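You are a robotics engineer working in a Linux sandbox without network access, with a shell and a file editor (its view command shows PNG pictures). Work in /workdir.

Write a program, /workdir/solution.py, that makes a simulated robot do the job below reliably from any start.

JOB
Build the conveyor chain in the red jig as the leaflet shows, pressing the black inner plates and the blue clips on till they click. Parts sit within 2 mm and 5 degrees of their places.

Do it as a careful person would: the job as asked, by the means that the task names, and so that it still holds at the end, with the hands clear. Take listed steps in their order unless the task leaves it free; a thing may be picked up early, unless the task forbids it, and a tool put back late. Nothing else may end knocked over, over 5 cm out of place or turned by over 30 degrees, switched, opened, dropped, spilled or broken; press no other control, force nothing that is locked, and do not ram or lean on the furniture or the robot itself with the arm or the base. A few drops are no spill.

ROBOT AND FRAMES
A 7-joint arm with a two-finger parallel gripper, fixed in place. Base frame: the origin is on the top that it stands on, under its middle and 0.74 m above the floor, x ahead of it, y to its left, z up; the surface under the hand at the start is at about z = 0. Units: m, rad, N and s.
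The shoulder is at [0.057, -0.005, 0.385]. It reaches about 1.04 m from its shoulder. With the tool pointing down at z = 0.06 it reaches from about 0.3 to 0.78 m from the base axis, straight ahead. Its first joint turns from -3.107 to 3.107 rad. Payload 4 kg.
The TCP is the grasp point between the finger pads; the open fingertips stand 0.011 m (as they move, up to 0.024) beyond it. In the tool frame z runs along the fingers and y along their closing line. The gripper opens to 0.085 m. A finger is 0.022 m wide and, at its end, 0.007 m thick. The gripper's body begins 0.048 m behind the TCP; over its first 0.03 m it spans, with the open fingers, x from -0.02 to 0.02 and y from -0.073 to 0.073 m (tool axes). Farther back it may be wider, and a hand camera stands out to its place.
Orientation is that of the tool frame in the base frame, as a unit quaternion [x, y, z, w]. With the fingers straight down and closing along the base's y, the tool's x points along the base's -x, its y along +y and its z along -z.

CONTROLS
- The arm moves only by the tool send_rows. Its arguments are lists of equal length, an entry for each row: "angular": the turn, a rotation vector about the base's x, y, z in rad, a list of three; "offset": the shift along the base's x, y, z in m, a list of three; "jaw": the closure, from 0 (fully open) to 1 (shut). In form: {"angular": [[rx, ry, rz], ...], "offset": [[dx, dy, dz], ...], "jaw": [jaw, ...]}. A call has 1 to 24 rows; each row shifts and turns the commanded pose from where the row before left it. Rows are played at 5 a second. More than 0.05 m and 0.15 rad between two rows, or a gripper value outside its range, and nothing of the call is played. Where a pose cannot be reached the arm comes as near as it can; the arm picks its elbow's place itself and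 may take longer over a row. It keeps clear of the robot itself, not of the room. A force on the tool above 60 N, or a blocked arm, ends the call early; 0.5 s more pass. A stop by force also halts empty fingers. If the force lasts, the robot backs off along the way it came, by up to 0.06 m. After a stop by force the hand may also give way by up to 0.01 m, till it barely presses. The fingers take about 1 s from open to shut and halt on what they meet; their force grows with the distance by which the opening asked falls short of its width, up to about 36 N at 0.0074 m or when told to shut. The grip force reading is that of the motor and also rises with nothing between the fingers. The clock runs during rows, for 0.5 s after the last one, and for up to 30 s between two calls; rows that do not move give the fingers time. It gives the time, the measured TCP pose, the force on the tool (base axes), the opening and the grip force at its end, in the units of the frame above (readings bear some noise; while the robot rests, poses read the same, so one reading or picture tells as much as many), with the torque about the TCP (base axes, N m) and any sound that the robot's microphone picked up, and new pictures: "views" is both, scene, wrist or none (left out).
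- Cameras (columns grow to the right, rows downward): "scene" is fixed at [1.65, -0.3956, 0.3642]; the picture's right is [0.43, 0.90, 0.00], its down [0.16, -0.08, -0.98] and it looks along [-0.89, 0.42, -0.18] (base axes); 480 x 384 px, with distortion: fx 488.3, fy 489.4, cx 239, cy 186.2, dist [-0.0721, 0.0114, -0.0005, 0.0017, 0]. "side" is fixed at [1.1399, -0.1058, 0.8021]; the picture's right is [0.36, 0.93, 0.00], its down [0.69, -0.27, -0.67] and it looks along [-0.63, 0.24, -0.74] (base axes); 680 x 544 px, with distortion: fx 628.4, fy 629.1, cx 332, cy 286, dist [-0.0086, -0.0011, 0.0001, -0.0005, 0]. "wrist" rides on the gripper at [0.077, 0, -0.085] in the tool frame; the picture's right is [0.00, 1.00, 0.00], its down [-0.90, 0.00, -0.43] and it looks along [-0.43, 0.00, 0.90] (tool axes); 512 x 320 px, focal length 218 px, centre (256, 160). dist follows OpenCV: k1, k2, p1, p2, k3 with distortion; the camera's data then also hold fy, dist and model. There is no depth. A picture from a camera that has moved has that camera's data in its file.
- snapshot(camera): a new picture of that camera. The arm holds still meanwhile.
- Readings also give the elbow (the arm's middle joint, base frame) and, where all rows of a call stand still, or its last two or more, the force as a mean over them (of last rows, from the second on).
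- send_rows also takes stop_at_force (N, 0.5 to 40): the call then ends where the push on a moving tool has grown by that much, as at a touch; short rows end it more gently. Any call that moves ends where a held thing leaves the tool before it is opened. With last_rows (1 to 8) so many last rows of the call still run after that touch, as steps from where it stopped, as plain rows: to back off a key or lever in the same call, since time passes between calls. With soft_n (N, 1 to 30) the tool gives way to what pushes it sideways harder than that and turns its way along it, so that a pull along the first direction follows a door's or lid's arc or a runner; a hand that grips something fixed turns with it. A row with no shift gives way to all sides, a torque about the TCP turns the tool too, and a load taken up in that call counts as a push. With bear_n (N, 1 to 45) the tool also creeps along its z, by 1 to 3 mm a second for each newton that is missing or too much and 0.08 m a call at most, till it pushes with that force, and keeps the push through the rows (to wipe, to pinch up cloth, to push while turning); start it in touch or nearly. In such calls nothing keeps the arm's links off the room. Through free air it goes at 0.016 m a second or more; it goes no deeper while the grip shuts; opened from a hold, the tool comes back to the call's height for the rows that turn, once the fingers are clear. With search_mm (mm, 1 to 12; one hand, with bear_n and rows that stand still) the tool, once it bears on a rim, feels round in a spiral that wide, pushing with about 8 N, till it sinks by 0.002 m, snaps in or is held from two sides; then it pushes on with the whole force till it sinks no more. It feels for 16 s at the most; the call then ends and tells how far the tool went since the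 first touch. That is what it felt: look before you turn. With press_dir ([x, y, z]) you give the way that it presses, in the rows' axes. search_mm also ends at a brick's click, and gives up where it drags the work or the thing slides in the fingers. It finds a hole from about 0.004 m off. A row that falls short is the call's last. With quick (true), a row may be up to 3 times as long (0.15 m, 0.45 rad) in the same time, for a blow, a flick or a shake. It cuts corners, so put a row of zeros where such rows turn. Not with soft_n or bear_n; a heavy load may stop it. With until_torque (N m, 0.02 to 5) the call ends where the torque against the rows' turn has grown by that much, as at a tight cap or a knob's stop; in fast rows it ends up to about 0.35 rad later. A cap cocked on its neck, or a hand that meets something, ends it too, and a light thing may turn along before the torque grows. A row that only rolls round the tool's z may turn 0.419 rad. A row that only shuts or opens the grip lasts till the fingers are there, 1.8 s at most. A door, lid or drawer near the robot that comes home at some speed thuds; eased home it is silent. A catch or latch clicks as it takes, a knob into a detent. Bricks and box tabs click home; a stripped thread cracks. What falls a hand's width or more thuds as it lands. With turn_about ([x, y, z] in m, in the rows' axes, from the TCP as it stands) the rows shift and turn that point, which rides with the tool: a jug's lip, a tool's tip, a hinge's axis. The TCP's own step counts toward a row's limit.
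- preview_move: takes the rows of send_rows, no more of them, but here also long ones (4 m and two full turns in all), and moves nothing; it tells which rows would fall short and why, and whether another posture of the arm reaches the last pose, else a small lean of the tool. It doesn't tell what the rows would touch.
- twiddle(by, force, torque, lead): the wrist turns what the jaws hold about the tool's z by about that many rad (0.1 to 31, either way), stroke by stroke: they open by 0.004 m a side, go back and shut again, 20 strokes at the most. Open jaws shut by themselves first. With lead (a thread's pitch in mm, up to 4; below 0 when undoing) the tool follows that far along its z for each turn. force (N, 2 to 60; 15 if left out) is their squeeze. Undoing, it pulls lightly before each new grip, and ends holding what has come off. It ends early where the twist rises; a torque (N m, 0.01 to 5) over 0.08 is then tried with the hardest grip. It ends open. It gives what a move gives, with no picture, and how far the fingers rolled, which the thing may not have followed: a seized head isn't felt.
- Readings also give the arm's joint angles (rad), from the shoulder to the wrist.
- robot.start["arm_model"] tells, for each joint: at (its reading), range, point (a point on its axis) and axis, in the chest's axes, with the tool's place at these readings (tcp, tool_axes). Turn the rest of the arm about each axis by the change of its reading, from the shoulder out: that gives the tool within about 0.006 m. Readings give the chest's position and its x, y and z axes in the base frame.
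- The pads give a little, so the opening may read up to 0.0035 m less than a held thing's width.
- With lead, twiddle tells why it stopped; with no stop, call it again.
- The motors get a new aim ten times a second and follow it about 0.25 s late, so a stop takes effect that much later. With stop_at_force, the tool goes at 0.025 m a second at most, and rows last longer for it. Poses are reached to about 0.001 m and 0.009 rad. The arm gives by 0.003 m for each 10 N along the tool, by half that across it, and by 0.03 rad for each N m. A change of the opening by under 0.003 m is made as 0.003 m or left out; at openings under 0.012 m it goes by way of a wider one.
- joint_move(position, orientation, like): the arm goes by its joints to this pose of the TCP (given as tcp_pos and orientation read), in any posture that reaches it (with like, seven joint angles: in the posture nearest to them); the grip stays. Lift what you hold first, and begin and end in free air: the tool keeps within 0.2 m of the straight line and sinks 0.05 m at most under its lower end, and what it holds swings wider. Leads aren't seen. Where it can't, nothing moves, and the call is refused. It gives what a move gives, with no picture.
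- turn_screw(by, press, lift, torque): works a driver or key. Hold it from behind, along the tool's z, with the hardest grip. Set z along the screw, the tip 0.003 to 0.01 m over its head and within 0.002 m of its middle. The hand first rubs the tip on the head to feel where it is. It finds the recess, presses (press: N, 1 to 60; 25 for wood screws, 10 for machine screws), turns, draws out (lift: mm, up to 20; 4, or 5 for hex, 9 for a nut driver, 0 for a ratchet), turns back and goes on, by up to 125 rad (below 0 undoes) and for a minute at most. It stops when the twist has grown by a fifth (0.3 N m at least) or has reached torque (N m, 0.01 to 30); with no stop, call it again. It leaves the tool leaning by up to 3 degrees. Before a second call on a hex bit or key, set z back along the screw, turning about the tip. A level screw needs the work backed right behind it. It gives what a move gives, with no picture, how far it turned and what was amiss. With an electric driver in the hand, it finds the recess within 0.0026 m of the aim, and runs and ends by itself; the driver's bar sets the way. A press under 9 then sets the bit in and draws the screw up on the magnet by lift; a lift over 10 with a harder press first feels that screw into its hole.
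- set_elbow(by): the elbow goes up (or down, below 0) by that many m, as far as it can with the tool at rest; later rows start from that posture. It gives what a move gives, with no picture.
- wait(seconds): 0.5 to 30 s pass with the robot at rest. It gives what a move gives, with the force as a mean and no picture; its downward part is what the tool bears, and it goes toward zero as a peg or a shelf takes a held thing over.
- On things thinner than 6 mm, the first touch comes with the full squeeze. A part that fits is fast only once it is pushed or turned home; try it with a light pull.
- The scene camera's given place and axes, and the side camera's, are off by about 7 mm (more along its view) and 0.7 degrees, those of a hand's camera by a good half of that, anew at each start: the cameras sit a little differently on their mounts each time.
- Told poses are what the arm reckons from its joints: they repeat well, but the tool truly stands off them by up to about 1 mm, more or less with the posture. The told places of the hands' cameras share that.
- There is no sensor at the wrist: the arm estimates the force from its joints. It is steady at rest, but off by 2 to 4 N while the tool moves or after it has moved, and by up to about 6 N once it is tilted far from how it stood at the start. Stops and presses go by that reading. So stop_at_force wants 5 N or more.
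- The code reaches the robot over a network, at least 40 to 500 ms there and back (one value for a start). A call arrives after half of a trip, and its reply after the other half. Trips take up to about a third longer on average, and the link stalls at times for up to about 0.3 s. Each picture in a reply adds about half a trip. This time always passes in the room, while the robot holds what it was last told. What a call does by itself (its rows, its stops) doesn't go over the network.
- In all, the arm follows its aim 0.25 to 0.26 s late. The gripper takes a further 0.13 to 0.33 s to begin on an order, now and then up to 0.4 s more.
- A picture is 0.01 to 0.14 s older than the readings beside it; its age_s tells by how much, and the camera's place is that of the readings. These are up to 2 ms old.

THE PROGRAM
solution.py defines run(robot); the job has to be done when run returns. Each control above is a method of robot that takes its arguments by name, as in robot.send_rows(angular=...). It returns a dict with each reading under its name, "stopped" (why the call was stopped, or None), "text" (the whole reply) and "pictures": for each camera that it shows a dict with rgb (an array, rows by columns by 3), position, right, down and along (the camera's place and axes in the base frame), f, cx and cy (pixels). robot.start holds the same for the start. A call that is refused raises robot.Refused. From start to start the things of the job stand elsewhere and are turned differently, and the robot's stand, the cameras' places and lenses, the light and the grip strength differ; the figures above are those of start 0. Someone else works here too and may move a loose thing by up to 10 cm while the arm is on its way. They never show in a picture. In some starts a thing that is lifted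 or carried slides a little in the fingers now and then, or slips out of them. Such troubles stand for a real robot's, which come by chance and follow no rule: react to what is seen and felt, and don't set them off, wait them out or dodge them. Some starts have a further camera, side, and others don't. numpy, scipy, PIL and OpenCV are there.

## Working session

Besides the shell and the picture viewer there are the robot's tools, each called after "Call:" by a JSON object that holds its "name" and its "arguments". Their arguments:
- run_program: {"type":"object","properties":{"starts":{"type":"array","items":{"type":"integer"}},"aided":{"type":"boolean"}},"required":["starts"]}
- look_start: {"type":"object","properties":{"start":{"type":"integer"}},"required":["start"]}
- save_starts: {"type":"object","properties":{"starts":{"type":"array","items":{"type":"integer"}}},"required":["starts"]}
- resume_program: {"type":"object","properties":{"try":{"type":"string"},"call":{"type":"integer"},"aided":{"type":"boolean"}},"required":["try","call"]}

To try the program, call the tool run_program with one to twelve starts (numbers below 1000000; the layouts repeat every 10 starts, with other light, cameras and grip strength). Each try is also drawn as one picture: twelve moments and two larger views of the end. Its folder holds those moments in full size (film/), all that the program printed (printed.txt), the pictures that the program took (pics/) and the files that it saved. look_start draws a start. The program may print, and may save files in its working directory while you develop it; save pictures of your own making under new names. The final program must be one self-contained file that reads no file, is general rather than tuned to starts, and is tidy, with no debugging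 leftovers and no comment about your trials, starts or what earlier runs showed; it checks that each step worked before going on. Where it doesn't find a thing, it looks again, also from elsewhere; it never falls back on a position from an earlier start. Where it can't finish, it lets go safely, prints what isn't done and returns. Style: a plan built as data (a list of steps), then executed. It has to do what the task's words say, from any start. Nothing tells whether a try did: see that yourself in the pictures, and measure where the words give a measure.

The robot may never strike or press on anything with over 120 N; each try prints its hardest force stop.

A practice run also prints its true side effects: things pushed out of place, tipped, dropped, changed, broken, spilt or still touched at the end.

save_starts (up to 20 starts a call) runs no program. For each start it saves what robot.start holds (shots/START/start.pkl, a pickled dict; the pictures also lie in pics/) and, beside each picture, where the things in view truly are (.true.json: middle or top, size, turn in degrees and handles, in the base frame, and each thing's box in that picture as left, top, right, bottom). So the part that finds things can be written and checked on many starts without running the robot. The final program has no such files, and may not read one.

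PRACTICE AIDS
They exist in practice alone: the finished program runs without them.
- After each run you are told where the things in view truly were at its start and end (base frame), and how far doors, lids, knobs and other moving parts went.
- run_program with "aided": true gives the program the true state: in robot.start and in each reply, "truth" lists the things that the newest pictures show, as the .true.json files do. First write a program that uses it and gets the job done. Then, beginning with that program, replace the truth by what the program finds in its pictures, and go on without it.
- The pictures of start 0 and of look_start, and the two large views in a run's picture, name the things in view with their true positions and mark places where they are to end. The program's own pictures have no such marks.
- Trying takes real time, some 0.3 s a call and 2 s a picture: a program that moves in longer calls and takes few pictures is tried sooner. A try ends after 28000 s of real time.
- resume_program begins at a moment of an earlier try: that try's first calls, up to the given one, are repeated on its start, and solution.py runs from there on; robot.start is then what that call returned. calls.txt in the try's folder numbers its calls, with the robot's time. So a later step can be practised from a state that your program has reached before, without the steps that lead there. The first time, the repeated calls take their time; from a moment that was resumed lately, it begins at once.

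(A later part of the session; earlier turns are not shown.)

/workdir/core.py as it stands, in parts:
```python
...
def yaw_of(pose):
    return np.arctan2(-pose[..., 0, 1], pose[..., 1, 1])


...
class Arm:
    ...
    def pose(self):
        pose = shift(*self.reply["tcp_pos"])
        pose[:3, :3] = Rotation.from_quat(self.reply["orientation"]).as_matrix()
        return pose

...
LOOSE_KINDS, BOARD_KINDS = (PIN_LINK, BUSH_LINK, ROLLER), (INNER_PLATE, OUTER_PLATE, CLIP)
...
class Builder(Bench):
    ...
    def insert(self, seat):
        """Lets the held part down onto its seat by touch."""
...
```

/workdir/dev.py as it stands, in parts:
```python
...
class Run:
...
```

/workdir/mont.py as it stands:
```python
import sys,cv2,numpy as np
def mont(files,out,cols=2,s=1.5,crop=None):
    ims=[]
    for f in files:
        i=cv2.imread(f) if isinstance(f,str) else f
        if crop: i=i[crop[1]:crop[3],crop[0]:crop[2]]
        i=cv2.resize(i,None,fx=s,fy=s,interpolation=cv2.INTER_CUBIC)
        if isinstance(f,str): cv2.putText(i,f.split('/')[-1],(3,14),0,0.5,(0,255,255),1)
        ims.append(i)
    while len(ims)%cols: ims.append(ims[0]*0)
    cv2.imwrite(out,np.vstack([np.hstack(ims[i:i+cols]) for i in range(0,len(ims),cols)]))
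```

```bash
cd /workdir; cat src/e_bench.py
```

```text
# ---------------------------------------------------------------------------- the bench

LITTER = Box((-2, 2), (-2, 2), (-1, 0.043))     # the table with whatever stands on it
BENCH_REACH = (0.58, 0.4)                       # how far along and across from the jig its parts may lie
CARRY_HEIGHT = 0.068                            # of the underside of a part that is on its way


def raised(pose, z):
    return shift(z=np.maximum(z - pose[..., 2, 3], 0.0)) @ pose


def lookout(toward):
    """A place high over the table, in the direction of a pose, where the arm can turn freely."""
    return flat(*SHOULDER[:2], bearing(toward)) @ shift(0.40, 0, 0.42)


class Bench:
    """What is known of the bench, and the moves through free air that build and use this knowledge."""

    def __init__(self, robot):
        self.arm = Arm(robot)
        self.mount = np.eye(4)      # the camera's true pose, from its told pose
        self.green = self.jig = self.board = self.card = None
        self.walls = [Box((-2, 2), (-2, 2), (0, 0.28))]     # until the leaflet is known: stay above it
        self.screens = list(STAND)
        self.fixtures = []          # the boxes of the jig and of bare rails
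        self.parts = []             # those that still lie about
        self.placed = []            # those in the jig
        self.held = None            # the part in the fingers, with its pose in the tool frame
        self.fallen = None          # the part that was last tracked down

    def jig_box(self, half_width=0.03):
        return Box((-0.155, 0.155), (-half_width, half_width), (0, CHAIN_TOP), self.jig)

    def board_box(self, top=BOARD_TOP):
        return Box((-BOARD_HALF, BOARD_HALF), (-BOARD_HALF, BOARD_HALF), (0, top), self.board)

    def beside_jig(self, along, across=0.0):
        return place_of(self.jig @ shift(along, across))

    def stock(self, kind):
        return [part for part in self.parts if part.kind is kind]

    def solids(self, but=None):
        """The boxes of all that stands on the table."""
        parts = [box for part in self.parts + self.placed if part is not but for box in part.boxes]
        return STAND + self.walls + [self.board_box()] + self.fixtures + parts

    def room(self, poses):
        """How far the hand and what it holds stay from everything, on a move through free air."""
        balls = list(hand_balls(self.arm.gap)) + ([self.held.balls] if self.held else [])
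        boxes = STAND + self.walls + [LITTER] + ([] if self.jig is None else [self.jig_box()])
        return clearance(poses, np.concatenate(balls), boxes)

    def route(self, goal):
        """The lowest free path to a pose, or None."""
        start = self.arm.aim
        margin = min(0.012, self.room(np.array([start, goal])).min() - 0.002)
        for z in (0.0, 0.11, 0.14, 0.18, 0.24, 0.32, 0.38):
            leave, arrive = raised(start, z), raised(goal, z)
            direct = line(leave, arrive)
            middle = direct[len(direct) // 2]
            for push in (0.0, 0.08, -0.08, 0.16):
                via = shift(push * np.cos(bearing(middle)), push * np.sin(bearing(middle))) @ middle
                path = lines([start, leave, via, arrive, goal])
                if self.room(path).min() > margin and np.isfinite(postures(path)[1]).all():
                    return path
        return None

    def go(self, poses, cost):
        """Goes to the cheapest of some poses that can be reached, and tells which it is."""
        for index in np.argsort(cost)[:min(12, np.isfinite(cost).sum())]:
            path = self.route(poses[index])
            if path is not None:
                self.arm.travel(path)
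                return index
        raise Failure("there is no free way for the hand")

    def go_to(self, pose):
        self.go(pose[None], np.zeros(1))

    def look(self):
        """A new picture from where the hand is."""
        view = View(self.arm.picture(), self.arm.pose, self.arm.gap, self.green)
        view.pose = view.told @ self.mount
        view.screen(self.screens)
        if self.green is None:
            self.green = view.green
        return view

    def look_at(self, point, distance, yaw=None, pitch=0.3, earlier=()):
        """Looks at a point, with the hand set about as asked, and not from where earlier views were taken."""
        yaw = bearing(shift(*point)) if yaw is None else yaw
        yaws, pitches = grid(yaw + np.linspace(-np.pi, np.pi, 17)[1:], pitch + np.linspace(-1.0, 0.8, 13))
        poses = shift(*point) @ hand(yaws, pitches) @ shift(*-LENS - distance * GAZE)
        joints, cost = postures(poses)
        cost += (yaws - yaw) ** 2 + 4 * (pitches - pitch) ** 2
        cost += 6 * ramp(joints[:, 5], 0.4, 0.0) + 6 * ramp(joints[:, 0], 1.3, 1.7)
        for view in earlier:
            cost += 8 * ramp(np.linalg.norm(carry(poses, LENS[None])[:, 0] - view.eye, axis=1), 0.14, 0.04)
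        self.go(poses, np.where(self.room(poses) > 0.015, cost, np.inf))
        return self.look()

    def look_round(self, place, views):
        """Adds pictures of a place from four sides to some views."""
        for yaw, pitch in ((-1.4, -0.25), (0, 0.85), (0, -0.25), (1.4, -0.25)):
            with suppress(Failure):
                views.append(self.look_at(place, 0.22, bearing(shift(*place)) + yaw, pitch, views))

    def unwind(self):
        """If the wrist has turned inside out or the elbow has sunk, sets them right, high over the jig."""
        arm = self.arm
        if abs(arm.joints[4]) > 1.4 and arm.joints[5] < 0.1 or abs(arm.joints[2]) > 1.4:
            high = lookout(self.jig) @ hand(0, 0.3)
            for goal in (high, raised(arm.aim, 0.32)):
                with suppress(Failure):
                    if arm.aim[2, 3] < 0.3:
                        self.go_to(goal)
            if arm.aim[2, 3] > 0.15:
                arm.swing(high)

    def sight_jig(self):
        """Rises, turns the camera outward and looks round until it has the jig."""
        arm = self.arm
        arm.move(raised(arm.aim, 0.40))
        high = lookout(arm.aim)
        arm.swing(high @ hand(0, 0.3))
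        for yaw, pitch in ((0, 0.3), (0.8, 0.6), (-0.8, 0.6), (0, -0.2), (1.4, 0.5), (-1.4, 0.5)):
            arm.move(high @ hand(yaw, pitch), rest=2)
            jig = find_jig(self.look())
            if jig is not None:
                view = self.look_at(place_of(jig), 0.43)
                jig = find_jig(view)
            if jig is not None:
                self.jig = jig @ turn("z", np.pi * (np.cos(yaw_of(jig) - bearing(jig)) < 0))
                return view
        raise Failure("the jig is not to be seen")

    def calibrate_camera(self):
        """Looks closely at the empty jig from several sides, to learn its pose and the camera's."""
        self.walls = [Box((-1, 1), across, (0, 0.28), self.jig) for across in ((0.19, 1), (-1, -0.19))]
        views, fits = [], []
        for along, yaw, pitch in ((0, 1.57, 0.45), (0.06, 1.57, -0.1), (-0.06, 1.57, -0.1), (0, 0, 0.1),
                                  (-0.06, -1.57, -0.1), (0.06, -1.57, -0.1), (0, -1.57, 0.45)):
            view = self.look_at(self.beside_jig(along), 0.2, yaw_of(self.jig) + yaw, pitch)
            view.pose = view.told
            fit = fit_empty_jig(view, self.jig)
            if fit is not None:
                views.append(view)
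                fits.append(fit)
        if len(views) < 4:
            raise Failure("the jig could not be measured")
        self.jig, self.mount = calibrate(views, fits, np.r_[JIG_EDGES, POCKET_EDGES][::4, :3])

    def survey(self):
        """Finds the jig, the leaflet, the board and the parts."""
        views = [self.sight_jig()] + [self.look_at(self.beside_jig(along), 0.43) for along in (0.27, -0.27)]
        self.calibrate_camera()
        for view in views:
            view.pose = view.told @ self.mount
        elsewhere = [(0, 0.15), (0, -0.15), (0.4, 0), (-0.4, 0)]
        while (card := find_card(views, self.jig)) is None or (board := find_board(views)) is None:
            if not elsewhere:
                raise Failure("the leaflet or the board with the plates is not to be seen")
            views.append(self.look_at(self.beside_jig(*elsewhere.pop()), 0.48))
        leaflet, above_foot = (Box((-0.22, 0.22), (low, 0.31), (-0.2, 0.005), card @ CARD_SLOPE) for low in (0, 0.035))
        self.board, self.card = board, card
        self.walls = [leaflet, Box((-1, 1), (0.22, 1), (0, 0.6), card)]
        self.screens = STAND + [above_foot]
        self.fixtures = [Box(*extent, self.jig) for extent in JIG_SOLIDS]
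        for view in views:
            view.screen(self.screens)
            self.take_stock(view, PIN_LINK)

    def on_bench(self, points):
        near_jig = (np.abs(carry(inv(self.jig), points)[:, :2]) < BENCH_REACH).all(1)
        return near_jig & (self.jig_box().distance(points) > 0.005)

    def on_board(self, points):
        return self.board_box(top=0.1).distance(points) == 0

    def on_table(self, points):
        return self.on_bench(points) & ~self.on_board(points)

    def take_stock(self, view, wanted):
        """Enters the parts that a picture shows, and strikes out those that have gone from their places."""
        loose = LOOSE_KINDS if wanted in LOOSE_KINDS else BOARD_KINDS
        found = [f for kind in loose for f in find_parts(view, kind, 0.0, "table", self.on_table)]
        found += [f for kind in BOARD_KINDS for f in find_parts(view, kind, RAIL_TOP, "ground", self.on_board)]
        seen = []
        for _, part in sorted(found, key=lambda f: -f[0]):
            if not any(other.box.hides(view.eye, view.eye + 2 * (part.centre - view.eye)) for other in seen):
                seen.append(part)

        def still_there(part):
            score, sight = match([view], part.kind.surroundings("ground"), part.pose)
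            replaced = any(apart(part.pose, new.pose) < 0.02 for new in seen)
            return not replaced and (score > 0.15 or sight < 0.9)

        self.parts = [part for part in self.parts if still_there(part)] + seen
        return seen

    def spot_fallen(self, views, kind, places, likely=(), left_out=()):
        """For each place, the score and the part that some pictures show best near it. Parts that
        are accounted for are left out of the pictures."""
        known = self.parts + [part for part in self.placed if part.kind is kind]
        for view in views:
            view.screen(self.screens + [box for part in known for box in part.boxes] + list(left_out))
        return [find_fallen(views, kind, place, self.solids(), likely) for place in places]

    def track_down(self, kind, place, likely=()):
        """Looks all round a place for a part that may lie anyhow, if in doubt twice. Gives it, or None."""
        views = []
        for _ in range(2):
            self.look_round(place, views)
            score, part = self.spot_fallen(views, kind, [place], likely)[0] if views else (0.0, None)
            self.note("fallen", kind=kind.name, place=place, pose=None if part is None else part.pose, score=score, views=views, solids=self.solids(), likely=likely)
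            if score < 0.22 or score > 0.52 and np.linalg.norm(part.centre - place) < 0.08:
                break
            place = part.centre
        self.fallen = part if score > 0.42 else None
        return self.fallen

    def search(self, kind, last_place=None):
        """Looks over the bench, from one place after another, until it knows of a part of a kind:
        first for one that stands as it should, then for one that has fallen over or rolled away."""
        tiles = [self.beside_jig(along, across) for along in (0, 0.2, -0.2, 0.4, -0.4) for across in (-0.14, 0.14)]
        places = [last_place] * (last_place is not None) + [place_of(self.board)] * (kind in BOARD_KINDS) + tiles
        views = []
        while places and not self.stock(kind):
            with suppress(Failure):
                views.append(self.look_at(places.pop(0), 0.3))
                board = find_board(views[-1:])
                self.board = self.board if board is None else board
                self.take_stock(views[-1], kind)
        if views and not self.stock(kind):
            hints = self.spot_fallen(views, kind, tiles, left_out=[self.jig_box(half_width=0.02)])
            for score, part in sorted(hints, key=lambda hint: -hint[0])[:4]:
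                if score > 0.15 and all(np.linalg.norm(part.centre - place) > 0.08 for place in places):
                    places.append(part.centre)
            places += [place_of(edge @ shift(along)) for edge in (self.card, self.jig) for along in (-0.1, 0.1)]
        while places and not self.stock(kind):
            self.parts += filter(None, [self.track_down(kind, places.pop(0))])
        if not self.stock(kind):
            raise Failure(f"no {kind.name} is to be seen")
```

```bash
cd /workdir; cat src/f_builder.py
```

```text
# ---------------------------------------------------------------------------- the work

Grasp = namedtuple("Grasp", "cost part grip hold direct")     # hold: the tool's pose in the part's frame
PITCHES = np.arange(-1.6, 1.65, 0.1)
TOUCH = 8.0


def holds_of(grip):
    """The poses of the tool in a part's frame that make a grip, by yaw and by pitch."""
    yaws = np.arange(0, 2 * np.pi, np.pi / 12) if grip.closing is ANY_WAY else grip.closing + np.array([0, np.pi])
    pad = 0.008
    centre = grip.frame @ shift(z=grip.tips + pad * np.cos(PITCHES) + 0.011 * np.abs(np.sin(PITCHES)))
    return centre @ hand(yaws[:, None], PITCHES) @ shift(z=pad - fingertip(grip.width))


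def hover(tool):
    """The pose from which the tool comes down along its own axis."""
    return tool @ shift(z=0.058 / np.minimum(tool[..., 2, 2], -0.5))


def stood_up(in_hand):
    """For a part's pose in the tool frame: its pose with the hand pitched so that the part is as
    upright as may be, and the tilt that is left."""
    up = in_hand[..., :3, 2]
    pitch = np.clip(np.arctan2(up[..., 0], -up[..., 2]), -0.7, 0.9) * (np.abs(up[..., 1]) < 0.7)
    stance = hand(0.0, pitch) @ in_hand
    return stance, np.arccos(np.clip(stance[..., 2, 2], -1, 1))


def opening_for(grip):
    return min(grip.width + 0.018, OPEN)


def is_seated(part, seated):
    miss = part.centre - seated.centre
    askew = part.kind is not ROLLER and abs(wrap(yaw_of(part.pose) - yaw_of(seated.pose), np.pi)) > 0.06
    return part.level and not askew and np.hypot(*miss[:2]) < 0.0025 and abs(miss[2]) < 0.003


class Builder(Bench):
    """The actions that make up the steps of the plan."""

    def __init__(self, robot):
        super().__init__(robot)
        self.grip = None
        self.astray = None      # the place near which the part in work was lost
        self.misses = []        # poses of the tool that failed to get it

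    def note(self, tag, **values):
        pass

    # ------------------------------------------------------------------------ taking a part

    def seats(self, kind, along):
        """The poses, all alike, that a part may have in its place in the jig."""
        yaws = np.arange(0, 2 * np.pi, np.pi / 12 if kind is ROLLER else np.pi)
        return self.jig @ flat(along, 0, yaws, kind.seat)

    def work_cost(self, tools, gap):
        """What it costs to work at these poses of the tool, over the jig."""
        body = hand_balls(gap)[1]
        room = clearance(tools, body, STAND + self.walls)
        free = (room > 0.012) & (clearance(tools, body, self.solids()) > 0.003)
        return postures(tools)[1] + np.where(free, 3 * ramp(room, 0.08, 0.012), np.inf)

    def grip_cost(self, part, grip, tools):
        """Poses of the tool that make a grip on a part, raised clear of what is below; and their costs."""
        fingers, body = hand_balls(opening_for(grip))
        fingers = np.r_[fingers, hand_balls(grip.width)[0][::4]]
        spine = place_of(part.pose @ grip.frame @ shift(z=np.linspace(0, grip.top, 9)))
        solids = [box for box in self.solids(but=part) if box.distance(part.centre) < 0.35]
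        solids += [post for post in part.boxes[1:] if post.distance(spine[0]) > 0.03]
        near = [box for box in solids if box.distance(part.centre) < 0.15]
        for _ in range(2):
            tools = shift(z=np.maximum(-clearance(tools, fingers, near + [TABLE]), 0)) @ tools
        above = hover(tools)
        track = np.stack([tools, (2 * tools + above) / 3, (tools + 2 * above) / 3, above, shift(z=0.012) @ tools])
        beside = [box for box in near if box.top > part.balls[:, 2].min()] + STAND
        room = np.minimum(clearance(track, fingers, beside), clearance(track, body, solids + [TABLE]) - 0.006).min(0)
        spine = carry(inv(tools), spine)
        bite = np.where(np.abs(spine[..., 0]) < 0.009, fingertip(grip.width) - spine[..., 2], -1.0).max(-1)
        cost = grip.cost + postures(tools)[1] + postures(above)[1] / 2 + 3 * np.arccos(-0.999 * tools[:, 2, 2]) ** 2
        cost += 5 * ramp(room, 0.012, 0.002) + 20 * ramp(room, 0.002, 0.0) + 8 * ramp(bite, 0.002, -0.003)
        cost += 0.1 * np.abs(heading(tools) - heading(self.arm.aim))
        for miss in self.misses:
            cost += 10 * (np.abs(tools[:, :3, 1] @ miss[:3, 1]) * (tools[:, :3, 2] @ miss[:3, 2]) > 0.96)
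        return tools, np.where((room > -0.0005) & (bite > -0.003), cost, np.inf)

    def plan_grasp(self, part, along):
        """The best way to take a part: if possible so that it can go straight into the jig, and
        else so that it can be stood upright."""
        grasps = [Grasp(np.inf, part, None, None, False)]
        for grip in part.kind.grips:
            holds = holds_of(grip)
            yaws, pitches = np.nonzero((part.pose @ holds)[..., 2, 2] < -0.55)
            if not len(yaws):
                continue
            tools, cost = self.grip_cost(part, grip, part.pose @ holds[yaws, pitches])
            seating = self.work_cost(self.seats(part.kind, along)[:, None] @ holds[0], grip.width).min(0)
            seating = (seating + 4 * ramp(PITCHES, -0.35, -0.65))[pitches]
            direct = np.isfinite(seating) & (np.abs(PITCHES[pitches] - 0.05) < 0.7)
            direct &= part.level and grip.frame is UPRIGHT
            detour = 8.0 if part.kind in LOOSE_KINDS else 25.0
            cost += np.where(direct, seating, detour + 10 * ramp(stood_up(inv(tools) @ part.pose)[1], 0.2, 0.8))
            best = cost.argmin()
            grasps.append(Grasp(cost[best], part, grip, inv(part.pose) @ tools[best], direct[best]))
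        return min(grasps, key=lambda grasp: grasp.cost)

    def look_again(self, part):
        """The part as it shows from above its place; None if it is not there."""
        view, kind = self.look(), part.kind
        self.parts.remove(part)
        near = [new for new in self.take_stock(view, kind) if apart(new.pose, part.pose) < 0.02]
        new, score = appraise(view, kind, part.pose, (0.002, 0.002, 0.001, 0, 0, 0.06))
        if not near and score > 0.4:
            near.append(new)
            self.parts.append(new)
        for new in near:
            twist = yaw_of(new.pose) - yaw_of(part.pose)
            left = 0.0 if kind is ROLLER else wrap(twist, np.pi)
            if new.kind is kind and apart(new.pose, part.pose) < 0.006 and abs(left) < 0.2:
                new.pose = new.pose @ turn("z", left - twist)
                return new
        return None

    def approach(self, kind, along):
        """Brings the open fingers over a part (the fallen one, if there is one); gives the grasp."""
        seat, last_place = self.jig @ shift(along), None
        for _ in range(6):
            self.unwind()
            self.search(kind, last_place)
            grasp = min((self.plan_grasp(part, along) for part in self.stock(kind)),
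                        key=lambda grasp: grasp.cost + 8 * apart(grasp.part.pose, seat) - 100 * (grasp.part is self.fallen))
            if not np.isfinite(grasp.cost):
                self.parts = [part for part in self.parts if part.kind is not kind]
                raise Failure(f"no {kind.name} lies where the fingers can take it")
            self.arm.opening = opening_for(grasp.grip)
            self.go_to(hover(grasp.part.pose @ grasp.hold))
            if not grasp.part.level:
                return grasp
            part, last_place = self.look_again(grasp.part), grasp.part.centre
            if part is None and grasp.part is self.fallen:
                self.parts.append(self.fallen)
                return grasp
            others = [box for other in self.parts if other is not part for box in other.boxes] + STAND
            if part and clearance(part.pose @ grasp.hold, hand_balls(self.arm.gap)[0], others) > -0.001:
                return grasp._replace(part=part)
        raise Failure(f"the {kind.name} is not where it was seen")

    def pick(self, kind, along):
        """Takes a part and lifts it. Tells whether it is held so that it can go into the jig."""
        arm = self.arm
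        _, part, self.grip, hold, direct = self.approach(kind, along)
        tool = part.pose @ hold
        self.parts.remove(part)
        self.astray = part.centre
        self.misses.append(tool)
        if abs(part.pose[2, 3] - RAIL_TOP) < 0.002 and self.on_board(part.centre):
            self.fixtures.append(Box(*RAIL, part.pose))
        arm.move(tool @ shift(z=-0.045), rest=2)
        if arm.feel(tool, TOUCH) and arm.pose[2, 3] > tool[2, 3] + 0.003:
            raise Failure(f"the fingers met something over the {kind.name}")
        in_hand = inv(arm.pose) @ part.pose
        arm.set_fingers(0.0)
        if abs(arm.gap + 0.0002 - self.grip.width) > 0.0013:
            raise Failure(f"the fingers did not close on the {kind.name}")
        in_hand[1, 3] = inv(hold)[1, 3]
        self.held, self.astray, self.misses = Part(kind, in_hand), None, []
        self.lift(max(CARRY_HEIGHT + 0.002 - part.balls[:, 2].min(), 0.025))
        return direct

    def lift(self, height):
        """Rises a little, then on straight up or, near an obstacle, back along the tool's axis."""
        arm = self.arm
        clear = shift(z=0.012) @ arm.aim
        ends = np.array([shift(z=height) @ arm.aim, clear @ shift(z=(height - 0.012) / clear[2, 2])])
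        room = clearance(ends, np.concatenate(hand_balls(arm.gap)), STAND + self.walls)
        end = ends[0 if room[0] > min(room[1], 0.012) else 1]
        arm.follow(np.concatenate([line(arm.aim, clear, 0.004), line(clear, end, 0.015)]))

    def withdraw(self):
        """Rises until the fingers are above all that stands on the table."""
        self.lift(max(CARRY_HEIGHT + 0.025 - self.arm.aim[2, 3], 0.04))

    def slipped(self):
        return abs(self.arm.gap - self.grip.width) > 0.004

    def check_grip(self):
        if self.slipped():
            raise Failure(f"the {self.held.kind.name} has slipped out of the fingers")

    # ------------------------------------------------------------------------ setting a part down

    def let_go(self):
        self.arm.set_fingers(self.arm.gap + 0.009)
        self.held = None
        self.withdraw()

    def put_aside(self):
        """Stands the held part on a free spot beside the jig, where it is easy to take again. If the
        hand can't turn it wholly upright, the part is left to tip the rest of the way."""
        arm, held = self.arm, self.held
        stance, tilt = stood_up(held.pose)
        middle, lowest = Part(held.kind, stance).centre, carry(stance, held.kind.edges[:, :3])[:, 2].min()
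        along, across, yaw = grid(np.arange(-0.2, 0.21, 0.04), (-0.14, -0.11, -0.085, 0.085, 0.11, 0.14),
                                  np.arange(0, 2 * np.pi, np.pi / 4))
        places = self.jig @ flat(along, across, yaw) @ turn("z", -yaw_of(stance)) @ shift(*-middle[:2], -lowest) @ stance
        tools = places @ inv(held.pose)
        space = np.array([(x, 0, 0.01, 0.015 + 0.02 * tilt) for x in (-0.04, 0, 0.04)])
        room = np.minimum(clearance(tools, np.concatenate(hand_balls(arm.gap + 0.009)), self.solids()),
                          clearance(places, space, self.solids()))
        regrasp = postures(self.jig @ flat(along, across, yaw) @ hand(LENGTHWISE * np.array([[1], [-1]]), 0.0))[1].min(0)
        cost = postures(tools)[1] + regrasp + 4 * ramp(room, 0.04, 0.01) + 3 * apart(tools, arm.aim)
        index = self.go(shift(z=CARRY_HEIGHT) @ tools, np.where(room > 0.008, cost, np.inf))
        self.check_grip()
        arm.feel(shift(z=-0.008) @ tools[index], TOUCH)
        self.check_grip()
        part = settled(held.kind, places[index])
        self.astray = part.centre
        self.let_go()
        return part

    def sight_held(self, view):
        """Measures the part in the fingers, where it may also have slid or swung."""
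        held, spread = self.held, (0.0015, 0.0015, 0.0006, 0.015, 0.015, 0.02)
        view.screen([], margin=0.002)
        view.colours["white"] = view.colours["grey"]        # as it looks in the hand's shadow
        drop, along, swing = grid(np.arange(0, 0.013, 0.003), (0, -0.005, 0.005), (0, -0.12, 0.12))
        poses = shift(z=-drop) @ view.tool @ shift(along) @ turn("y", swing) @ held.pose
        parts, scores = zip(*[appraise(view, held.kind, pose, spread) for pose in poses])
        chance = np.where(drop, 0.8, 1) * np.where(along, 0.75, 1) * np.where(swing, 0.85, 1)
        best = np.argmax(scores * chance)
        self.note("inhand", view=view, prior=view.tool @ held.pose, pose=parts[best].pose, kind=held.kind.name, best=best, score=scores[best], first=scores[0])
        if scores[best] < 0.3:
            raise Failure(f"the {held.kind.name} cannot be made out in the fingers")
        held.pose = inv(view.tool) @ parts[best].pose
        return parts[best]

    def take_aim(self, along):
        """Holds the part beside its place and measures it and the jig in one picture. Gives its seat."""
        held = self.held
        seats = self.seats(held.kind, along)
        x, y = grid((-0.04, 0.0, 0.04), (-0.065, 0.065))
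        aside = carry(turn("z", yaw_of(self.jig)), np.c_[x, y, np.full(len(x), CARRY_HEIGHT - held.kind.seat)])
        tools = seats @ inv(held.pose)
        poses = shift(*aside.T) @ tools[:, None]
        eyes, centres = carry(poses, LENS[None])[..., 0, :], place_of(poses @ held.pose)
        behind = eyes + (centres - eyes) * eyes[..., 2:] / (eyes - centres)[..., 2:]
        clutter = distance(behind, self.solids())
        far_side = y * place_of(inv(self.jig) @ self.arm.aim)[1] < 0
        cost = self.work_cost(tools, self.arm.gap) + 0.3 * np.abs(heading(tools) - heading(self.arm.aim))
        cost = (cost[:, None] + self.work_cost(poses, self.arm.gap) + 2 * ramp(clutter, 0.04, 0.0)
                + 20 * tools[:, :3, 0] @ aside.T + 3 * far_side)
        index = self.go(poses.reshape(-1, 4, 4), cost.ravel()) // len(aside)
        view = self.look()
        self.check_grip()
        part = self.sight_held(view)
        view.screen(self.screens + [part.box, self.jig_box(half_width=0.0125)])
        jig, _ = fit_edges([view], JIG_EDGES, self.jig, (0.0005, 0.0005, 0.0005, 0, 0, 0.002), (1.5, 1, 1))
        return jig @ inv(self.jig) @ seats[index]

    def insert(self, seat):
        """Lets the held part down onto its seat by touch."""
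        arm, kind = self.arm, self.held.kind
        tool = seat @ inv(self.held.pose)

        def height():
            self.check_grip()
            return arm.pose[2, 3] - tool[2, 3]

        over = shift(z=CARRY_HEIGHT - kind.seat) @ tool
        arm.follow(np.concatenate([line(arm.aim, over, 0.02), line(over, shift(z=0.058 - kind.seat) @ tool)]), rest=2)
        for force in (TOUCH, 1.5 * TOUCH):
            if height() > 0.0015:
                arm.feel(shift(z=-0.004) @ tool, force)
                self.note("touch" if force == TOUCH else "touch2", miss=offset(inv(seat) @ arm.pose @ self.held.pose))
        if height() > kind.play:
            arm.feel_round(TOUCH, 0.003)
            self.note("search", miss=offset(inv(seat) @ arm.pose @ self.held.pose), text=arm.reply["text"].split("\n")[-1][:200])
        if height() > kind.play + 0.0005:
            raise Failure(f"the {kind.name} does not go down onto its seat")

    def in_place(self, view, seated):
        """Whether a picture shows a part on its seat."""
        part, score = appraise(view, seated.kind, seated.pose, (0.001, 0.001, 0.001, 0, 0, 0.02))
        self.note("placed", view=view, d=offset(inv(seated.pose) @ part.pose), score=score, ok=score > 0.38 and is_seated(part, seated))
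        return score > 0.38 and is_seated(part, seated)

    # ------------------------------------------------------------------------ the steps

    def fit(self, kind, along):
        """Puts a part in its place in the jig. One that went astray is looked for first."""
        seated = Part(kind, self.seats(kind, along)[0])
        for _ in range(5):
            if self.astray is not None:
                fallen, self.astray = self.track_down(kind, self.astray, [seated.pose]), None
                if fallen and is_seated(fallen, seated):
                    self.placed.append(seated)
                    return
                self.parts += filter(None, [fallen])
            self.arm.snaps = 0
            if self.held is not None or self.pick(kind, along):
                break
            part = self.put_aside()
            if part.level:
                self.parts, self.astray = self.parts + [part], None
        else:
            raise Failure(f"the {kind.name} cannot be held so that it fits the jig")
        self.insert(self.take_aim(along))
        self.astray = seated.centre
        self.let_go()
        if not self.in_place(self.look(), seated):
            raise Failure(f"the {kind.name} is not seen in its place")
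        self.astray = None
        self.placed.append(seated)

    def press(self, kind, along):
        """Presses on the middle of a plate with the shut fingers, ever harder, until it snaps home."""
        arm = self.arm
        self.unwind()
        yaws = np.arange(0, 2 * np.pi, np.pi / 4)
        tools = self.jig @ shift(along, 0, kind.seat + kind.high + fingertip(0.0)) @ hand(yaws, 0.0)
        cost = self.work_cost(tools, 0.0) + np.linalg.norm(tools[:, :3, 0] - arm.aim[:3, 0], axis=1)
        tool = tools[self.go(shift(z=CARRY_HEIGHT - kind.seat) @ tools, cost)]
        arm.set_fingers(0.0)
        arm.feel(shift(z=-0.005) @ tool, TOUCH)
        self.note("press touch", miss=offset(inv(tool) @ arm.pose))
        for _ in range(10):
            snapped = arm.snaps > 0
            arm.send(np.array([shift(z=-0.0035) @ arm.aim] * 2))
            if arm.reply.get("heard"): self.note("press", force=arm.reply["ft_force"], miss=offset(inv(tool) @ arm.pose)[:3], heard=arm.reply.get("heard"))
            if snapped or arm.reply["stopped"] or arm.reply["ft_force"][2] > 49 or arm.pose[2, 3] < tool[2, 3] - 0.005:
                break
        self.withdraw()
        if not arm.snaps:
            raise Failure(f"the {kind.name} did not snap")

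    def recover(self, keep_hold):
        """Gets the hand back into free air after a failure, and notes where a part was lost."""
        arm = self.arm
        if self.held is not None and self.slipped():
            self.astray, self.held = place_of(arm.pose @ self.held.pose) * (1, 1, 0), None
        if self.held is None and arm.gap > 0.003 and arm.opening < arm.gap:
            arm.set_fingers(arm.gap + 0.009)
        if arm.aim[2, 3] < CARRY_HEIGHT + 0.015:
            with suppress(Failure):
                self.withdraw()
        if self.jig is not None:
            self.unwind()
        if self.held is not None and not keep_hold:
            self.put_aside()
        if self.held is None:
            arm.opening = OPEN


# ---------------------------------------------------------------------------- the plan

Step = namedtuple("Step", "text action arguments")


def steps(kind, places, *actions):
    return [Step(f"{action.__name__} the {kind.name} at {place:+d} mm", action, (kind, place / 1000))
            for place in places for action in actions]


PLAN = [
    Step("survey the bench", Builder.survey, ()),
    *steps(PIN_LINK, (-50, 50), Builder.fit),
    *steps(BUSH_LINK, (-100, 0, 100), Builder.fit),
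    *steps(ROLLER, (-125, -75, -25, 25, 75, 125), Builder.fit),
    *steps(INNER_PLATE, (-100, 0, 100), Builder.fit, Builder.press),
    *steps(OUTER_PLATE, (-50, 50), Builder.fit),
    *steps(CLIP, (-50, 50), Builder.fit, Builder.press),
]
ATTEMPTS = 8


def carry_out(builder, step):
    """Does a step, if need be in several attempts. Tells whether it is done."""
    for attempt in range(1, ATTEMPTS + 1):
        try:
            step.action(builder, *step.arguments)
            return True
        except Failure as failure:
            print(f"{step.text}, attempt {attempt}: {failure}")
            with suppress(Failure):
                builder.recover(keep_hold=attempt % 2 == 1)
    return False


def run(robot):
    builder = Builder(robot)
    for number, step in enumerate(PLAN):
        if not carry_out(builder, step):
            print("Not done: " + "; ".join(step.text for step in PLAN[number:]))
            with suppress(Failure):
                builder.recover(keep_hold=False)
            break
    with suppress(Failure):
        builder.go_to(raised(builder.arm.aim, 0.2))
```

```bash
cd /workdir; cat tail_dev.py; echo ------; cat tail_drop.py; echo ------; cat tail_exp.py; echo -----; cat dev.py; echo ----; cat tmp/tg.py; echo ----; cat tmp/tr.sh; cat tmp/sub.py
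```

```text
# ---- dev tail
__import__('sys').path.insert(0,'/workdir')
import devlog
run=devlog.instrument(globals())
------


# ---- dev tail
__import__('sys').path.insert(0,'/workdir')
import devlog
ATTEMPTS=6
run=devlog.instrument(globals(),drops=dict(pin=.15,bush=.1,roller=.1,inner=.25,outer=.3,clip=.3),slides=0.05)
------


def run(robot):
    b = Builder(robot); b.survey(); arm = b.arm
    out = open('exp.txt', 'w')
    def say(*a): print(*a, file=out, flush=True)
    def trial(part, closing, width, pitch, dz, under, x=0.0):
        g = Grip(shift(x), closing, width, 0.0, 0.002)
        pad = 0.008
        lift = 0.011 * abs(np.sin(pitch)) if closing == ACROSS else 0.0
        tools = part.pose @ shift(x, 0, dz + lift) @ hand(closing + np.array([0, np.pi]), pitch) @ shift(z=-fingertip(width))
        tool = tools[postures(tools)[1].argmin()]
        arm.opening = min(width + 0.012, OPEN)
        up = shift(z=0.03) @ tool
        if np.linalg.norm(place_of(arm.aim) - place_of(up)) > 0.05 or np.abs(arm.aim[:3, :3] - up[:3, :3]).max() > 0.5: b.go_to(shift(z=0.06) @ tool)
        arm.move(shift(z=0.015) @ tool, rest=3); arm.follow(line(arm.aim, tool, 0.003), rest=2) if dz > -0.0025 else arm.send(np.concatenate([line(arm.aim, tool, 0.003), [tool] * 2]))
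        z0 = arm.pose[2, 3]; f0 = arm.reply['ft_force'][2]
        arm.set_fingers(width - under); g1 = arm.gap; f1 = arm.reply['ft_force'][2]; z1 = arm.pose[2, 3]; gf = arm.reply['gripper_force']
        g2 = 0
        if abs(g1 - width) < 0.0009:
            arm.send(np.concatenate([line(arm.aim, shift(z=0.003 - min(dz, 0)) @ arm.aim, 0.002), [shift(z=0.003 - min(dz, 0)) @ arm.aim] * 3]), views='wrist'); g2 = arm.gap
            zt = min((t for t in arm.reply['truth'] if 'clip' in t['name']), key=lambda t: np.linalg.norm(t['centre'] - part.centre))['centre'][2]
            arm.send(np.array([shift(z=-0.002) @ arm.aim] * 2))
        else: zt = 0
        say('%s pitch %.2f dz %.1f (is %.1f) under %.1f: gap %.1f %.1f grip %.0f fz %.0f>%.0f rise %.1f z %.3f' % ('across' if closing == ACROSS else 'length', pitch, dz * 1e3, (z0 - tool[2, 3] + dz) * 1e3, under * 1e3, g1 * 1e3, g2 * 1e3, gf, f0, f1, (z1 - z0) * 1e3, zt))
        arm.set_fingers(min(width + 0.012, OPEN)); arm.move(shift(z=0.03) @ tool)
        v = b.look(); new, s = appraise(v, CLIP, part.pose, (0.002, 0.002, 0.0001, 0, 0, 0.06))
        if s > 0.4: part.pose = new.pose
    g = b.approach(CLIP, 0.05); part = g.part
    say('rail', part.pose[:3, 3])
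    for pitch, under in ((0, 0.002), (0, 0.009), (0.4, 0.002), (-0.4, 0.004)):
        for dz in (0.0008, 0.0002, -0.0004) if pitch == 0 else (0.0006,):
            trial(part, LENGTHWISE, 0.069, pitch, dz, under)
    b.withdraw(); b.pick(CLIP, 0.05); part = b.put_aside(); b.parts.append(part); part = b.look_again(part) or part
    say('table', part.pose[:3, 3])
    for pitch, dz, under in ((0, 0, .002), (0, -.001, .002), (0, -.003, .002), (0, 0, .009), (0, -.002, .009), (0, -.004, .009), (.15, 0, .009), (.3, 0, .009), (.3, .0007, .009), (.3, -.002, .009), (0, -.001, .019)):
        trial(part, ACROSS, 0.019, pitch, dz, under)
    for pitch, dz, under in ((0, 0, .002), (0, -.002, .002), (0, 0, .009), (0, -.002, .009)):
        trial(part, LENGTHWISE, 0.069, pitch, dz, under)
-----
import sys,time,glob;sys.path.insert(0,'/workdir')
from core import *
from devlog import read
from mont import mont
np.set_printoptions(precision=3,suppress=True,linewidth=200)
def views_of(d):
    log=read(d);V=[];g=None;last=None
    for e in log:
        if 'reply' not in e: continue
        r=e['reply']
        if 'tcp_pos' in r: last=r
        if 'wrist' in r and e['name']!='start':
            T=shift(*last['tcp_pos']);T[:3,:3]=Rotation.from_quat(last['orientation']).as_matrix()
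            v=View(r['wrist'],T,last['finger_gap'],g);v.screen(STAND);v.rgb=r['wrist']['rgb'];v.truth=r.get('truth');v.aim=e['aim'];V.append(v)
            if g is None: g=v.green
    return V
def dots(v,im,pose,P,col,s=1,r=0):
    for p in v.pixels(carry(inv(v.pose)@pose,P[:,:3])): cv2.circle(im,tuple(np.int32(np.clip((p+.5)*s-.5,-99,9999).round()).tolist()),r,col,-1)
def bgr(v,s=1): return cv2.resize(v.rgb[...,::-1].copy(),None,fx=s,fy=s,interpolation=cv2.INTER_CUBIC)
NAME={'pin link':PIN_LINK,'bush link':BUSH_LINK,'nylon roller':ROLLER,'inner plate':INNER_PLATE,'outer plate':OUTER_PLATE,'push-on clip':CLIP}
class Run:
    "a logged run: .calls (with replies), .notes, .b (Builder as after the survey), .view(call)"
    def __init__(s,d):
        log=read(d);s.calls=[];s.notes=[];s.d=d
        for e in log:
            if 'reply' in e: s.calls.append(e)
            else: e['call']=len(s.calls)-1;s.notes.append(e)
        class R: start=s.calls[0]['reply']
        b=s.b=Builder(R);sv=[n for n in s.notes if n['tag']=='survey']
        s.pics=[i for i,e in enumerate(s.calls) if 'wrist' in e['reply'] and i]
        b.green=None;b.green=s.view(s.pics[0]).green
        if sv:
            n=sv[0];b.jig,b.mount,b.board=n['jig'],n['mount'],n['board'];b.walls=[]
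            for h,i in n['walls']: w=Box((0,1),(0,1),(0,1));w.half,w.into=h,i;b.walls.append(w)
            b.screens=STAND+b.walls[:1];b.parts=[Part(KIND[k],p) for k,p in n['parts']]
    def state(s,i):
        while 'tcp_pos' not in s.calls[i]['reply']: i-=1
        s.b.arm.reply=s.calls[i]['reply'];s.b.arm.aim=s.b.arm.pose;return s.b.arm.pose
    def view(s,i):
        while 'wrist' not in s.calls[i]['reply']: i+=1
        r=s.calls[i]['reply'];b=s.b;T=s.state(i)
        v=View(r['wrist'],T,b.arm.gap,b.green);v.pose=v.told@b.mount;v.screen(b.screens);v.rgb=r['wrist']['rgb'];v.truth=r.get('truth');v.call=i
        return v
KIND={k.name:k for k in LOOSE_KINDS+BOARD_KINDS}
def true_pose(t):
    k=NAME[t['name']];return flat(*t['centre'][:2],np.radians(t['yaw']),t['centre'][2]-k.high/2)
def label(im,t): cv2.putText(im,str(t),(3,14),0,.5,(0,255,255));return im
def fk(q):
    q=np.asarray(q,float).T
    return shift(*SHOULDER)@turn('z',q[0])@turn('y',q[1])@shift(z=UPPER_ARM)@turn('z',-q[2])@turn('y',q[3])@shift(z=FOREARM)@turn('z',-q[4])@turn('y',q[5])@turn('z',-q[6])@shift(z=WRIST_TO_TCP)@turn('z',np.pi)
def boxes_of(L):
    out=[]
    for h,i in L:
        w=Box((0,1),(0,1),(0,1));w.half,w.into=h,i;out.append(w)
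    return out
def load_fall(path='tmp/fall.pkl'):
    import pickle
    D=pickle.load(open(path,'rb'))
    for e in D:
        for v in e['views']: v.colours={k:np.float32(c) for k,c in v.colours.items()}
    return D
----
"grasp planning on made-up fallen poses"
import sys;sys.path.insert(0,'/workdir')
from dev import *
for p in(-.5,.3,1.2):
    h=inv(hand(.4,p));s,t=stood_up(h);print(p,t.round(2),end='; ')
print()
for d in sys.argv[1:]:
    R=Run('runs/'+d);b=R.b;R.state(R.pics[10]);b.fixtures=[Box(*e,b.jig) for e in JIG_SOLIDS];b.parts=[p for p in b.parts if p.kind in BOARD_KINDS]
    L=b.walls[0];card=inv(L.into)@shift(0,L.half[1]-.31,-(.005-.2)/2)@inv(CARD_SLOPE);J=b.jig
    def rest(K,F,tilt):
        P=turn('x',tilt);c=Part(K,P).centre;lo=carry(P,K.edges[:,:3])[:,2].min()
        return settled(K,F@shift(-c[0],-c[1],-lo)@P)
    cases=[('pin side',PIN_LINK,J@flat(.209,-.025,1.5),1.8),('pin side2',PIN_LINK,J@flat(.209,-.025,1.5+np.pi),1.8),('pin at jig',PIN_LINK,J@flat(0,.052,0),1.8),('pin at jig2',PIN_LINK,J@flat(0,.052,np.pi),1.8),
      ('bush at jig',BUSH_LINK,J@flat(0,.044,0),1.8),('bush at jig2',BUSH_LINK,J@flat(0,.044,np.pi),1.8),('bush upturned',BUSH_LINK,J@flat(0,.1,.4),np.pi),('pin up at jig',PIN_LINK,J@flat(0,.043,0),0),
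      ('roll foot up',ROLLER,card@flat(0,-.011,0),0),('roll foot par',ROLLER,card@flat(0,-.008,1.57),1.57),('roll foot perp',ROLLER,card@flat(0,-.012,0),1.57),('roll jig par',ROLLER,J@flat(0,.0416,1.57),1.57),('roll jig perp',ROLLER,J@flat(0,.0382,0),1.57),('roll jig up',ROLLER,J@flat(0,.0416,0),0),
      ('roll free',ROLLER,J@flat(0,.1,.5),1.57),('clip free',CLIP,J@flat(0,.1,.5),0),('clip jig',CLIP,J@flat(0,.041,0),0),('outer jig',OUTER_PLATE,J@flat(0,.044,0),0),('inner jig perp',INNER_PLATE,J@flat(0,.069,1.57),0)]
    for name,K,F,tilt in cases:
        P=rest(K,F,tilt);t0=time.time();g=b.plan_grasp(P,0.05)
        if g.grip is None or not np.isfinite(g.cost): print(d,name,'NONE');continue
        T=P.pose@g.hold
        print(d[-7:],name,'cost %.0f grip %d tooltilt %.2f left %.2f direct %d tip z %.1f t%.1f'%(g.cost,K.grips.index(g.grip),np.arccos(-T[2,2]*.9999),stood_up(inv(g.hold))[1],g.direct,1e3*(carry(T,hand_balls(g.grip.width)[0][:,:3])[:,2].min()-.004),time.time()-t0))
----
#!/bin/sh
# short trace: only failures, fallen and non-direct grasps
for d in "$@"; do echo "== $d $(tail -1 $d/trace.txt | cut -c1-60)"; grep -E '##|!!|fallen|direct 0|Error|File|ok=False' $d/trace.txt | sed 's/ q=.*//; s/kind=//; s/fit the //; s/attempt //' | cut -c1-${W:-150}; done
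def sub(path,a,b,n=1):
    path='/workdir/src/'+path+'.py' if '/' not in path else path
    s=open(path).read();assert s.count(a)>=1,(path,a);open(path,'w').write(s.replace(a,b,n))
```

```bash
cd /workdir; cat devlog.py; ls runs | tr '\n' ' ' | cut -c1-3000; ls shots | head -30 | tr '\n' ' '
```

```text
"dev only: wraps the robot and logs every call"
import pickle,time,numpy as np,cv2
class Logged:
    def __init__(s,robot):
        s._r=robot;s.start=robot.start;s.Refused=robot.Refused;s.arm=None;s.t0=time.time();s.log=[];s._add('start',{},robot.start)
    def _add(s,name,kw,r):
        d={k:v for k,v in r.items() if k!='pictures'}
        if r.get('pictures') and 'wrist' in r['pictures']:
            p=dict(r['pictures']['wrist']);p['png']=cv2.imencode('.png',p.pop('rgb'))[1];d['wrist']=p
        s.log.append(dict(name=name,kw=kw,reply=d,aim=None if s.arm is None else s.arm.aim.copy(),clock=time.time()-s.t0))
    def __getattr__(s,name):
        f=getattr(s._r,name)
        def g(*a,**kw):
            r=f(*a,**kw);s._add(name,kw,r);return r
        return g
    def note(s,**kw): s.log.append(dict(name='note',**kw))
    def save(s):
        pickle.dump(s.log,open('log.pkl','wb'));print('real time %.0f s, calls %d'%(time.time()-s.t0,len(s.log)))
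def read(path):
    log=pickle.load(open(path+'/log.pkl','rb'))
    for e in log:
        p=e.get('reply',{}).get('wrist')
        if p: p['rgb']=cv2.imdecode(p['png'],1)
    return log
def instrument(G,drops=0,slides=0):
    "wraps run(): logs calls and notes to log.pkl, and a text trace to trace.txt"
    import traceback
    plain=G['run'];B=G['Builder'];init=B.__init__
    def fmt(v):
        if isinstance(v,np.ndarray) and v.ndim==1 and len(v) in(3,6): return str((v*1000).round(1).tolist())
        if isinstance(v,np.ndarray) and v.ndim==2: return '.'
        if isinstance(v,(float,np.floating)): return '%.2f'%v
        if isinstance(v,tuple): return '('+','.join(fmt(x) for x in v)+')'
        return str(v)
    def run(robot):
        robot=Logged(robot);T=open('trace.txt','w')
        def say(s,txt): T.write('%3d %5.0f %s\n'%(sum('reply' in e for e in robot.log)-1,s.arm.reply['t'],txt));T.flush()
        def ini(s,r): init(s,r);robot.arm=s.arm;robot.b=s
        def note(s,tag,**kw):
            v=kw.pop('view',None);kw.pop('views',None);so=kw.pop('solids',None)
            if 'prior' in kw: kw['d']=G['offset'](np.linalg.inv(kw['prior'])@kw['pose'])
            robot.note(tag=tag,jig=s.jig,mount=s.mount,solids=so and [(w.half,w.into) for w in so],**kw)
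            if tag=='fallen':
                robot.log[-1]['placed']=[p.centre for p in s.placed];robot.log[-1]['known']=[(p.kind.name,p.pose) for p in s.parts];kw.pop('likely')
                if kw['pose'] is not None: kw['at']=(np.linalg.inv(s.jig)@kw['pose'])[:3,3];kw['tilt']=np.degrees(np.arccos(min(1,kw['pose'][2,2])))
                kw['place']=(np.linalg.inv(s.jig)@np.r_[kw['place'],1])[:3]
            say(s,'   '+tag+' '+' '.join(k+'='+fmt(x) for k,x in kw.items() if k not in('prior','pose')))
        B.__init__=ini;B.note=note
        def wrap(name,after=None):
            f=getattr(B,name)
            def g(s,*a,**kw):
                try: r=f(s,*a,**kw)
                except G['Failure'] as e: say(s,' !! %s: %s'%(name,e));raise
                if after: say(s,' '+after(s,r))
                return r
            setattr(B,name,g)
        q=lambda s:'q=%s ideal=%s'%(np.round(s.arm.reply['joint angles'],1).tolist(),G['postures'](s.arm.aim)[0].round(1).tolist())
        def st(s,r):
            robot.note(tag='survey',jig=s.jig,mount=s.mount,board=s.board,walls=[(w.half,w.into) for w in s.walls],parts=[(p.kind.name,p.pose) for p in s.parts])
            return 'survey '+' '.join(k.name[:4]+str(sum(p.kind is k for p in s.parts)) for k in G['LOOSE_KINDS']+G['BOARD_KINDS'])
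        wrap('survey',st);G['PLAN'][0]=G['PLAN'][0]._replace(action=B.survey)
        wrap('approach',lambda s,g:'grasp at %s cost %.1f grip %d pitch %.1f direct %d %s'%(g.part.pose[:3,3].round(3).tolist(),g.cost,g.part.kind.grips.index(g.grip),np.arcsin(g.hold[2,0]),g.direct,q(s)))
        wrap('put_aside',lambda s,r:'put aside');wrap('recover')
        co=G['carry_out']
        def carry_out(b,step,**kw):
            robot.step=step;say(b,step.text);return co(b,step,**kw)
        G['carry_out']=carry_out
        if drops:
            A=G['Arm'];fo=A.follow;rng=np.random.default_rng(int(time.time()*1000)%2**31)
            def follow(a,poses,*ar,**kw):
                b=robot.b
                if b.held is not None and not b.slipped() and len(poses)>2 and rng.random()<drops.get(b.held.kind.name.split()[0],0)*min(1,len(poses)/10) and getattr(b,'ndrop',{}).get(robot.step.text,0)<2:
                    n=rng.integers(2,min(len(poses),20)+1)
                    if (poses[n-1]@b.held.pose)[2,3]>.04:
                        rows=a.rows(poses[:n]);j=float(G['ramp'](a.gap+.012,G['OPEN'],0))
                        for k in (-1,-2): rows['jaw'][k]=j
                        a.reply=robot.send_rows(**rows);a.aim=poses[n-1];a.set_fingers(a.gap+.006);a.set_fingers(0)
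                        b.ndrop=getattr(b,'ndrop',{});b.ndrop[robot.step.text]=b.ndrop.get(robot.step.text,0)+1
                        raise G['Failure']('DROP injected')
                return fo(a,poses,*ar,**kw)
            A.follow=follow
        if slides:
            ta=B.take_aim;rs=np.random.default_rng(int(time.time()*1000)%2**31)
            def take_aim(s,along):
                if rs.random()<slides and not getattr(s.held,'slid',0):
                    d,a,w=rs.uniform(0,.008),rs.normal()*.002,rs.normal()*.06;T=s.arm.pose
                    s.held.pose=np.linalg.inv(T)@G['shift'](z=d)@T@G['shift'](a)@G['turn']('y',w)@s.held.pose;s.held.slid=1;say(s,' !! SLIDE injected %.1f %.1f %.2f'%(d*1e3,a*1e3,w))
                return ta(s,along)
            B.take_aim=take_aim
        import builtins
        def pr(*a): say(robot.b,' ## '+' '.join(map(str,a)));'Not done' in str(a) and builtins.print(' '.join(map(str,a))[:80])
        G['print']=pr
        try: plain(robot)
        except Exception: traceback.print_exc(file=T);traceback.print_exc(limit=-2)
        finally: T.close();robot.save()
    return run
002_start8 003_start0 004_start0 005_start0 006_start0 007_start8 008_start15 008_start20 008_start21 008_start22 008_start23 008_start24 008_start26 008_start27 008_start29 008_start5 009_start0 010_start0 010_start1 010_start2 010_start3 010_start4 010_start5 010_start6 010_start7 010_start8 010_start9 011_start5 011_start8 012_start10 012_start11 012_start12 012_start13 012_start14 012_start15 012_start16 012_start17 012_start18 012_start19 014_start0 014_start23 014_start24 014_start28 015_start31 015_start32 015_start35 015_start36 015_start38 015_start39 016_start39 017_start35 017_start39 
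0 1 10 11 12 13 14 15 16 17 18 19 2 3 4 5 6 7 8 9 
```

Call:
{"name": "look_start", "arguments": {"start": 8}}

```text
t: 0.0
tcp_pos: [0.2684, 0.419, 0.2515]
orientation: [0.0, 1.0, 0.001, 0.0]
ft_force: [0.0, 0.0, 0.0]
torque: [0.0, 0.0, 0.0]
finger_gap: 0.0852
gripper_force: 0.1
joint angles: [1.012, 0.541, -0.14, 1.665, 0.089, 0.939, 1.955]
elbow: [0.1788, 0.1799, 0.7459]
chest position: [0.0, -0.0001, 0.3849]
chest axes: [[1.0, 0.0, 0.0], [0.0, 1.0, 0.0], [0.0, 0.0, 1.0]]
pictures: runs/018_start8/pics/000_scene.png, runs/018_start8/pics/000_wrist.png, runs/018_start8/pics/000_side.png
```

View /workdir/runs/018_start8/pics/000_side.png

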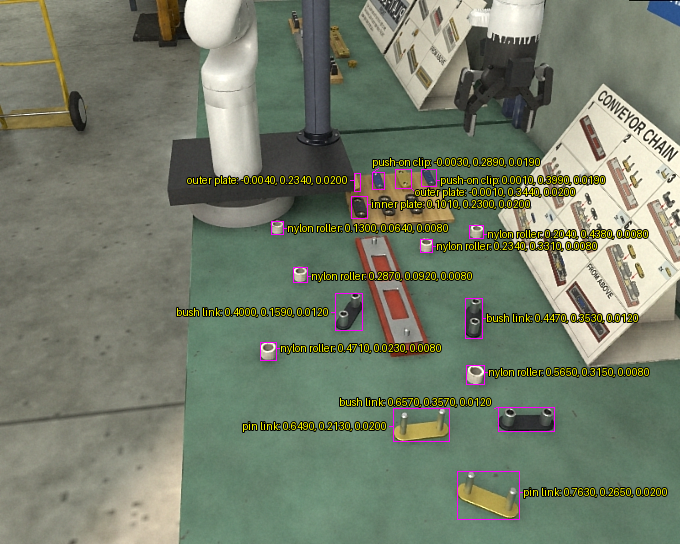

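```bash
cd /workdir; cat > tmp/l8.py <<'E'
import sys;sys.path.insert(0,'/workdir')
from dev import *
for d in sys.argv[1:]:
    R=Run('runs/'+d);b=R.b
    print(d,'jig',b.jig[:3,3],yaw_of(b.jig),'board',b.board[:3,3],yaw_of(b.board))
    for p in b.parts:
        if p.kind in BOARD_KINDS: print('  ',p.kind.name,p.pose[:3,3],'yaw %.2f'%yaw_of(p.pose))
E
python3 tmp/l8.py 012_start18 012_start13
```

```text
012_start18 jig [ 0.351  0.235 -0.   ] 0.001587975881596903 board [0.052 0.316 0.   ] 1.55
   outer plate [-0.     0.345  0.018] yaw -0.04
   inner plate [0.106 0.341 0.018] yaw -0.03
   inner plate [0.104 0.287 0.018] yaw -0.03
   inner plate [0.102 0.232 0.018] yaw -0.04
   clip [0.001 0.4   0.018] yaw -0.03
   outer plate [-0.004  0.234  0.018] yaw -0.05
   clip [-0.003  0.29   0.018] yaw -0.03
012_start13 jig [0.4   0.236 0.   ] 0.0022536378488509385 board [0.097 0.319 0.   ] 1.3399999999999999
   inner plate [0.153 0.334 0.018] yaw 2.91
   outer plate [0.049 0.358 0.018] yaw 2.93
   inner plate [0.129 0.227 0.018] yaw 2.93
   outer plate [0.025 0.249 0.018] yaw 2.90
   clip [0.038 0.304 0.018] yaw 2.91
   clip [0.062 0.411 0.018] yaw 2.91
   inner plate [0.141 0.28  0.018] yaw 2.91
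```

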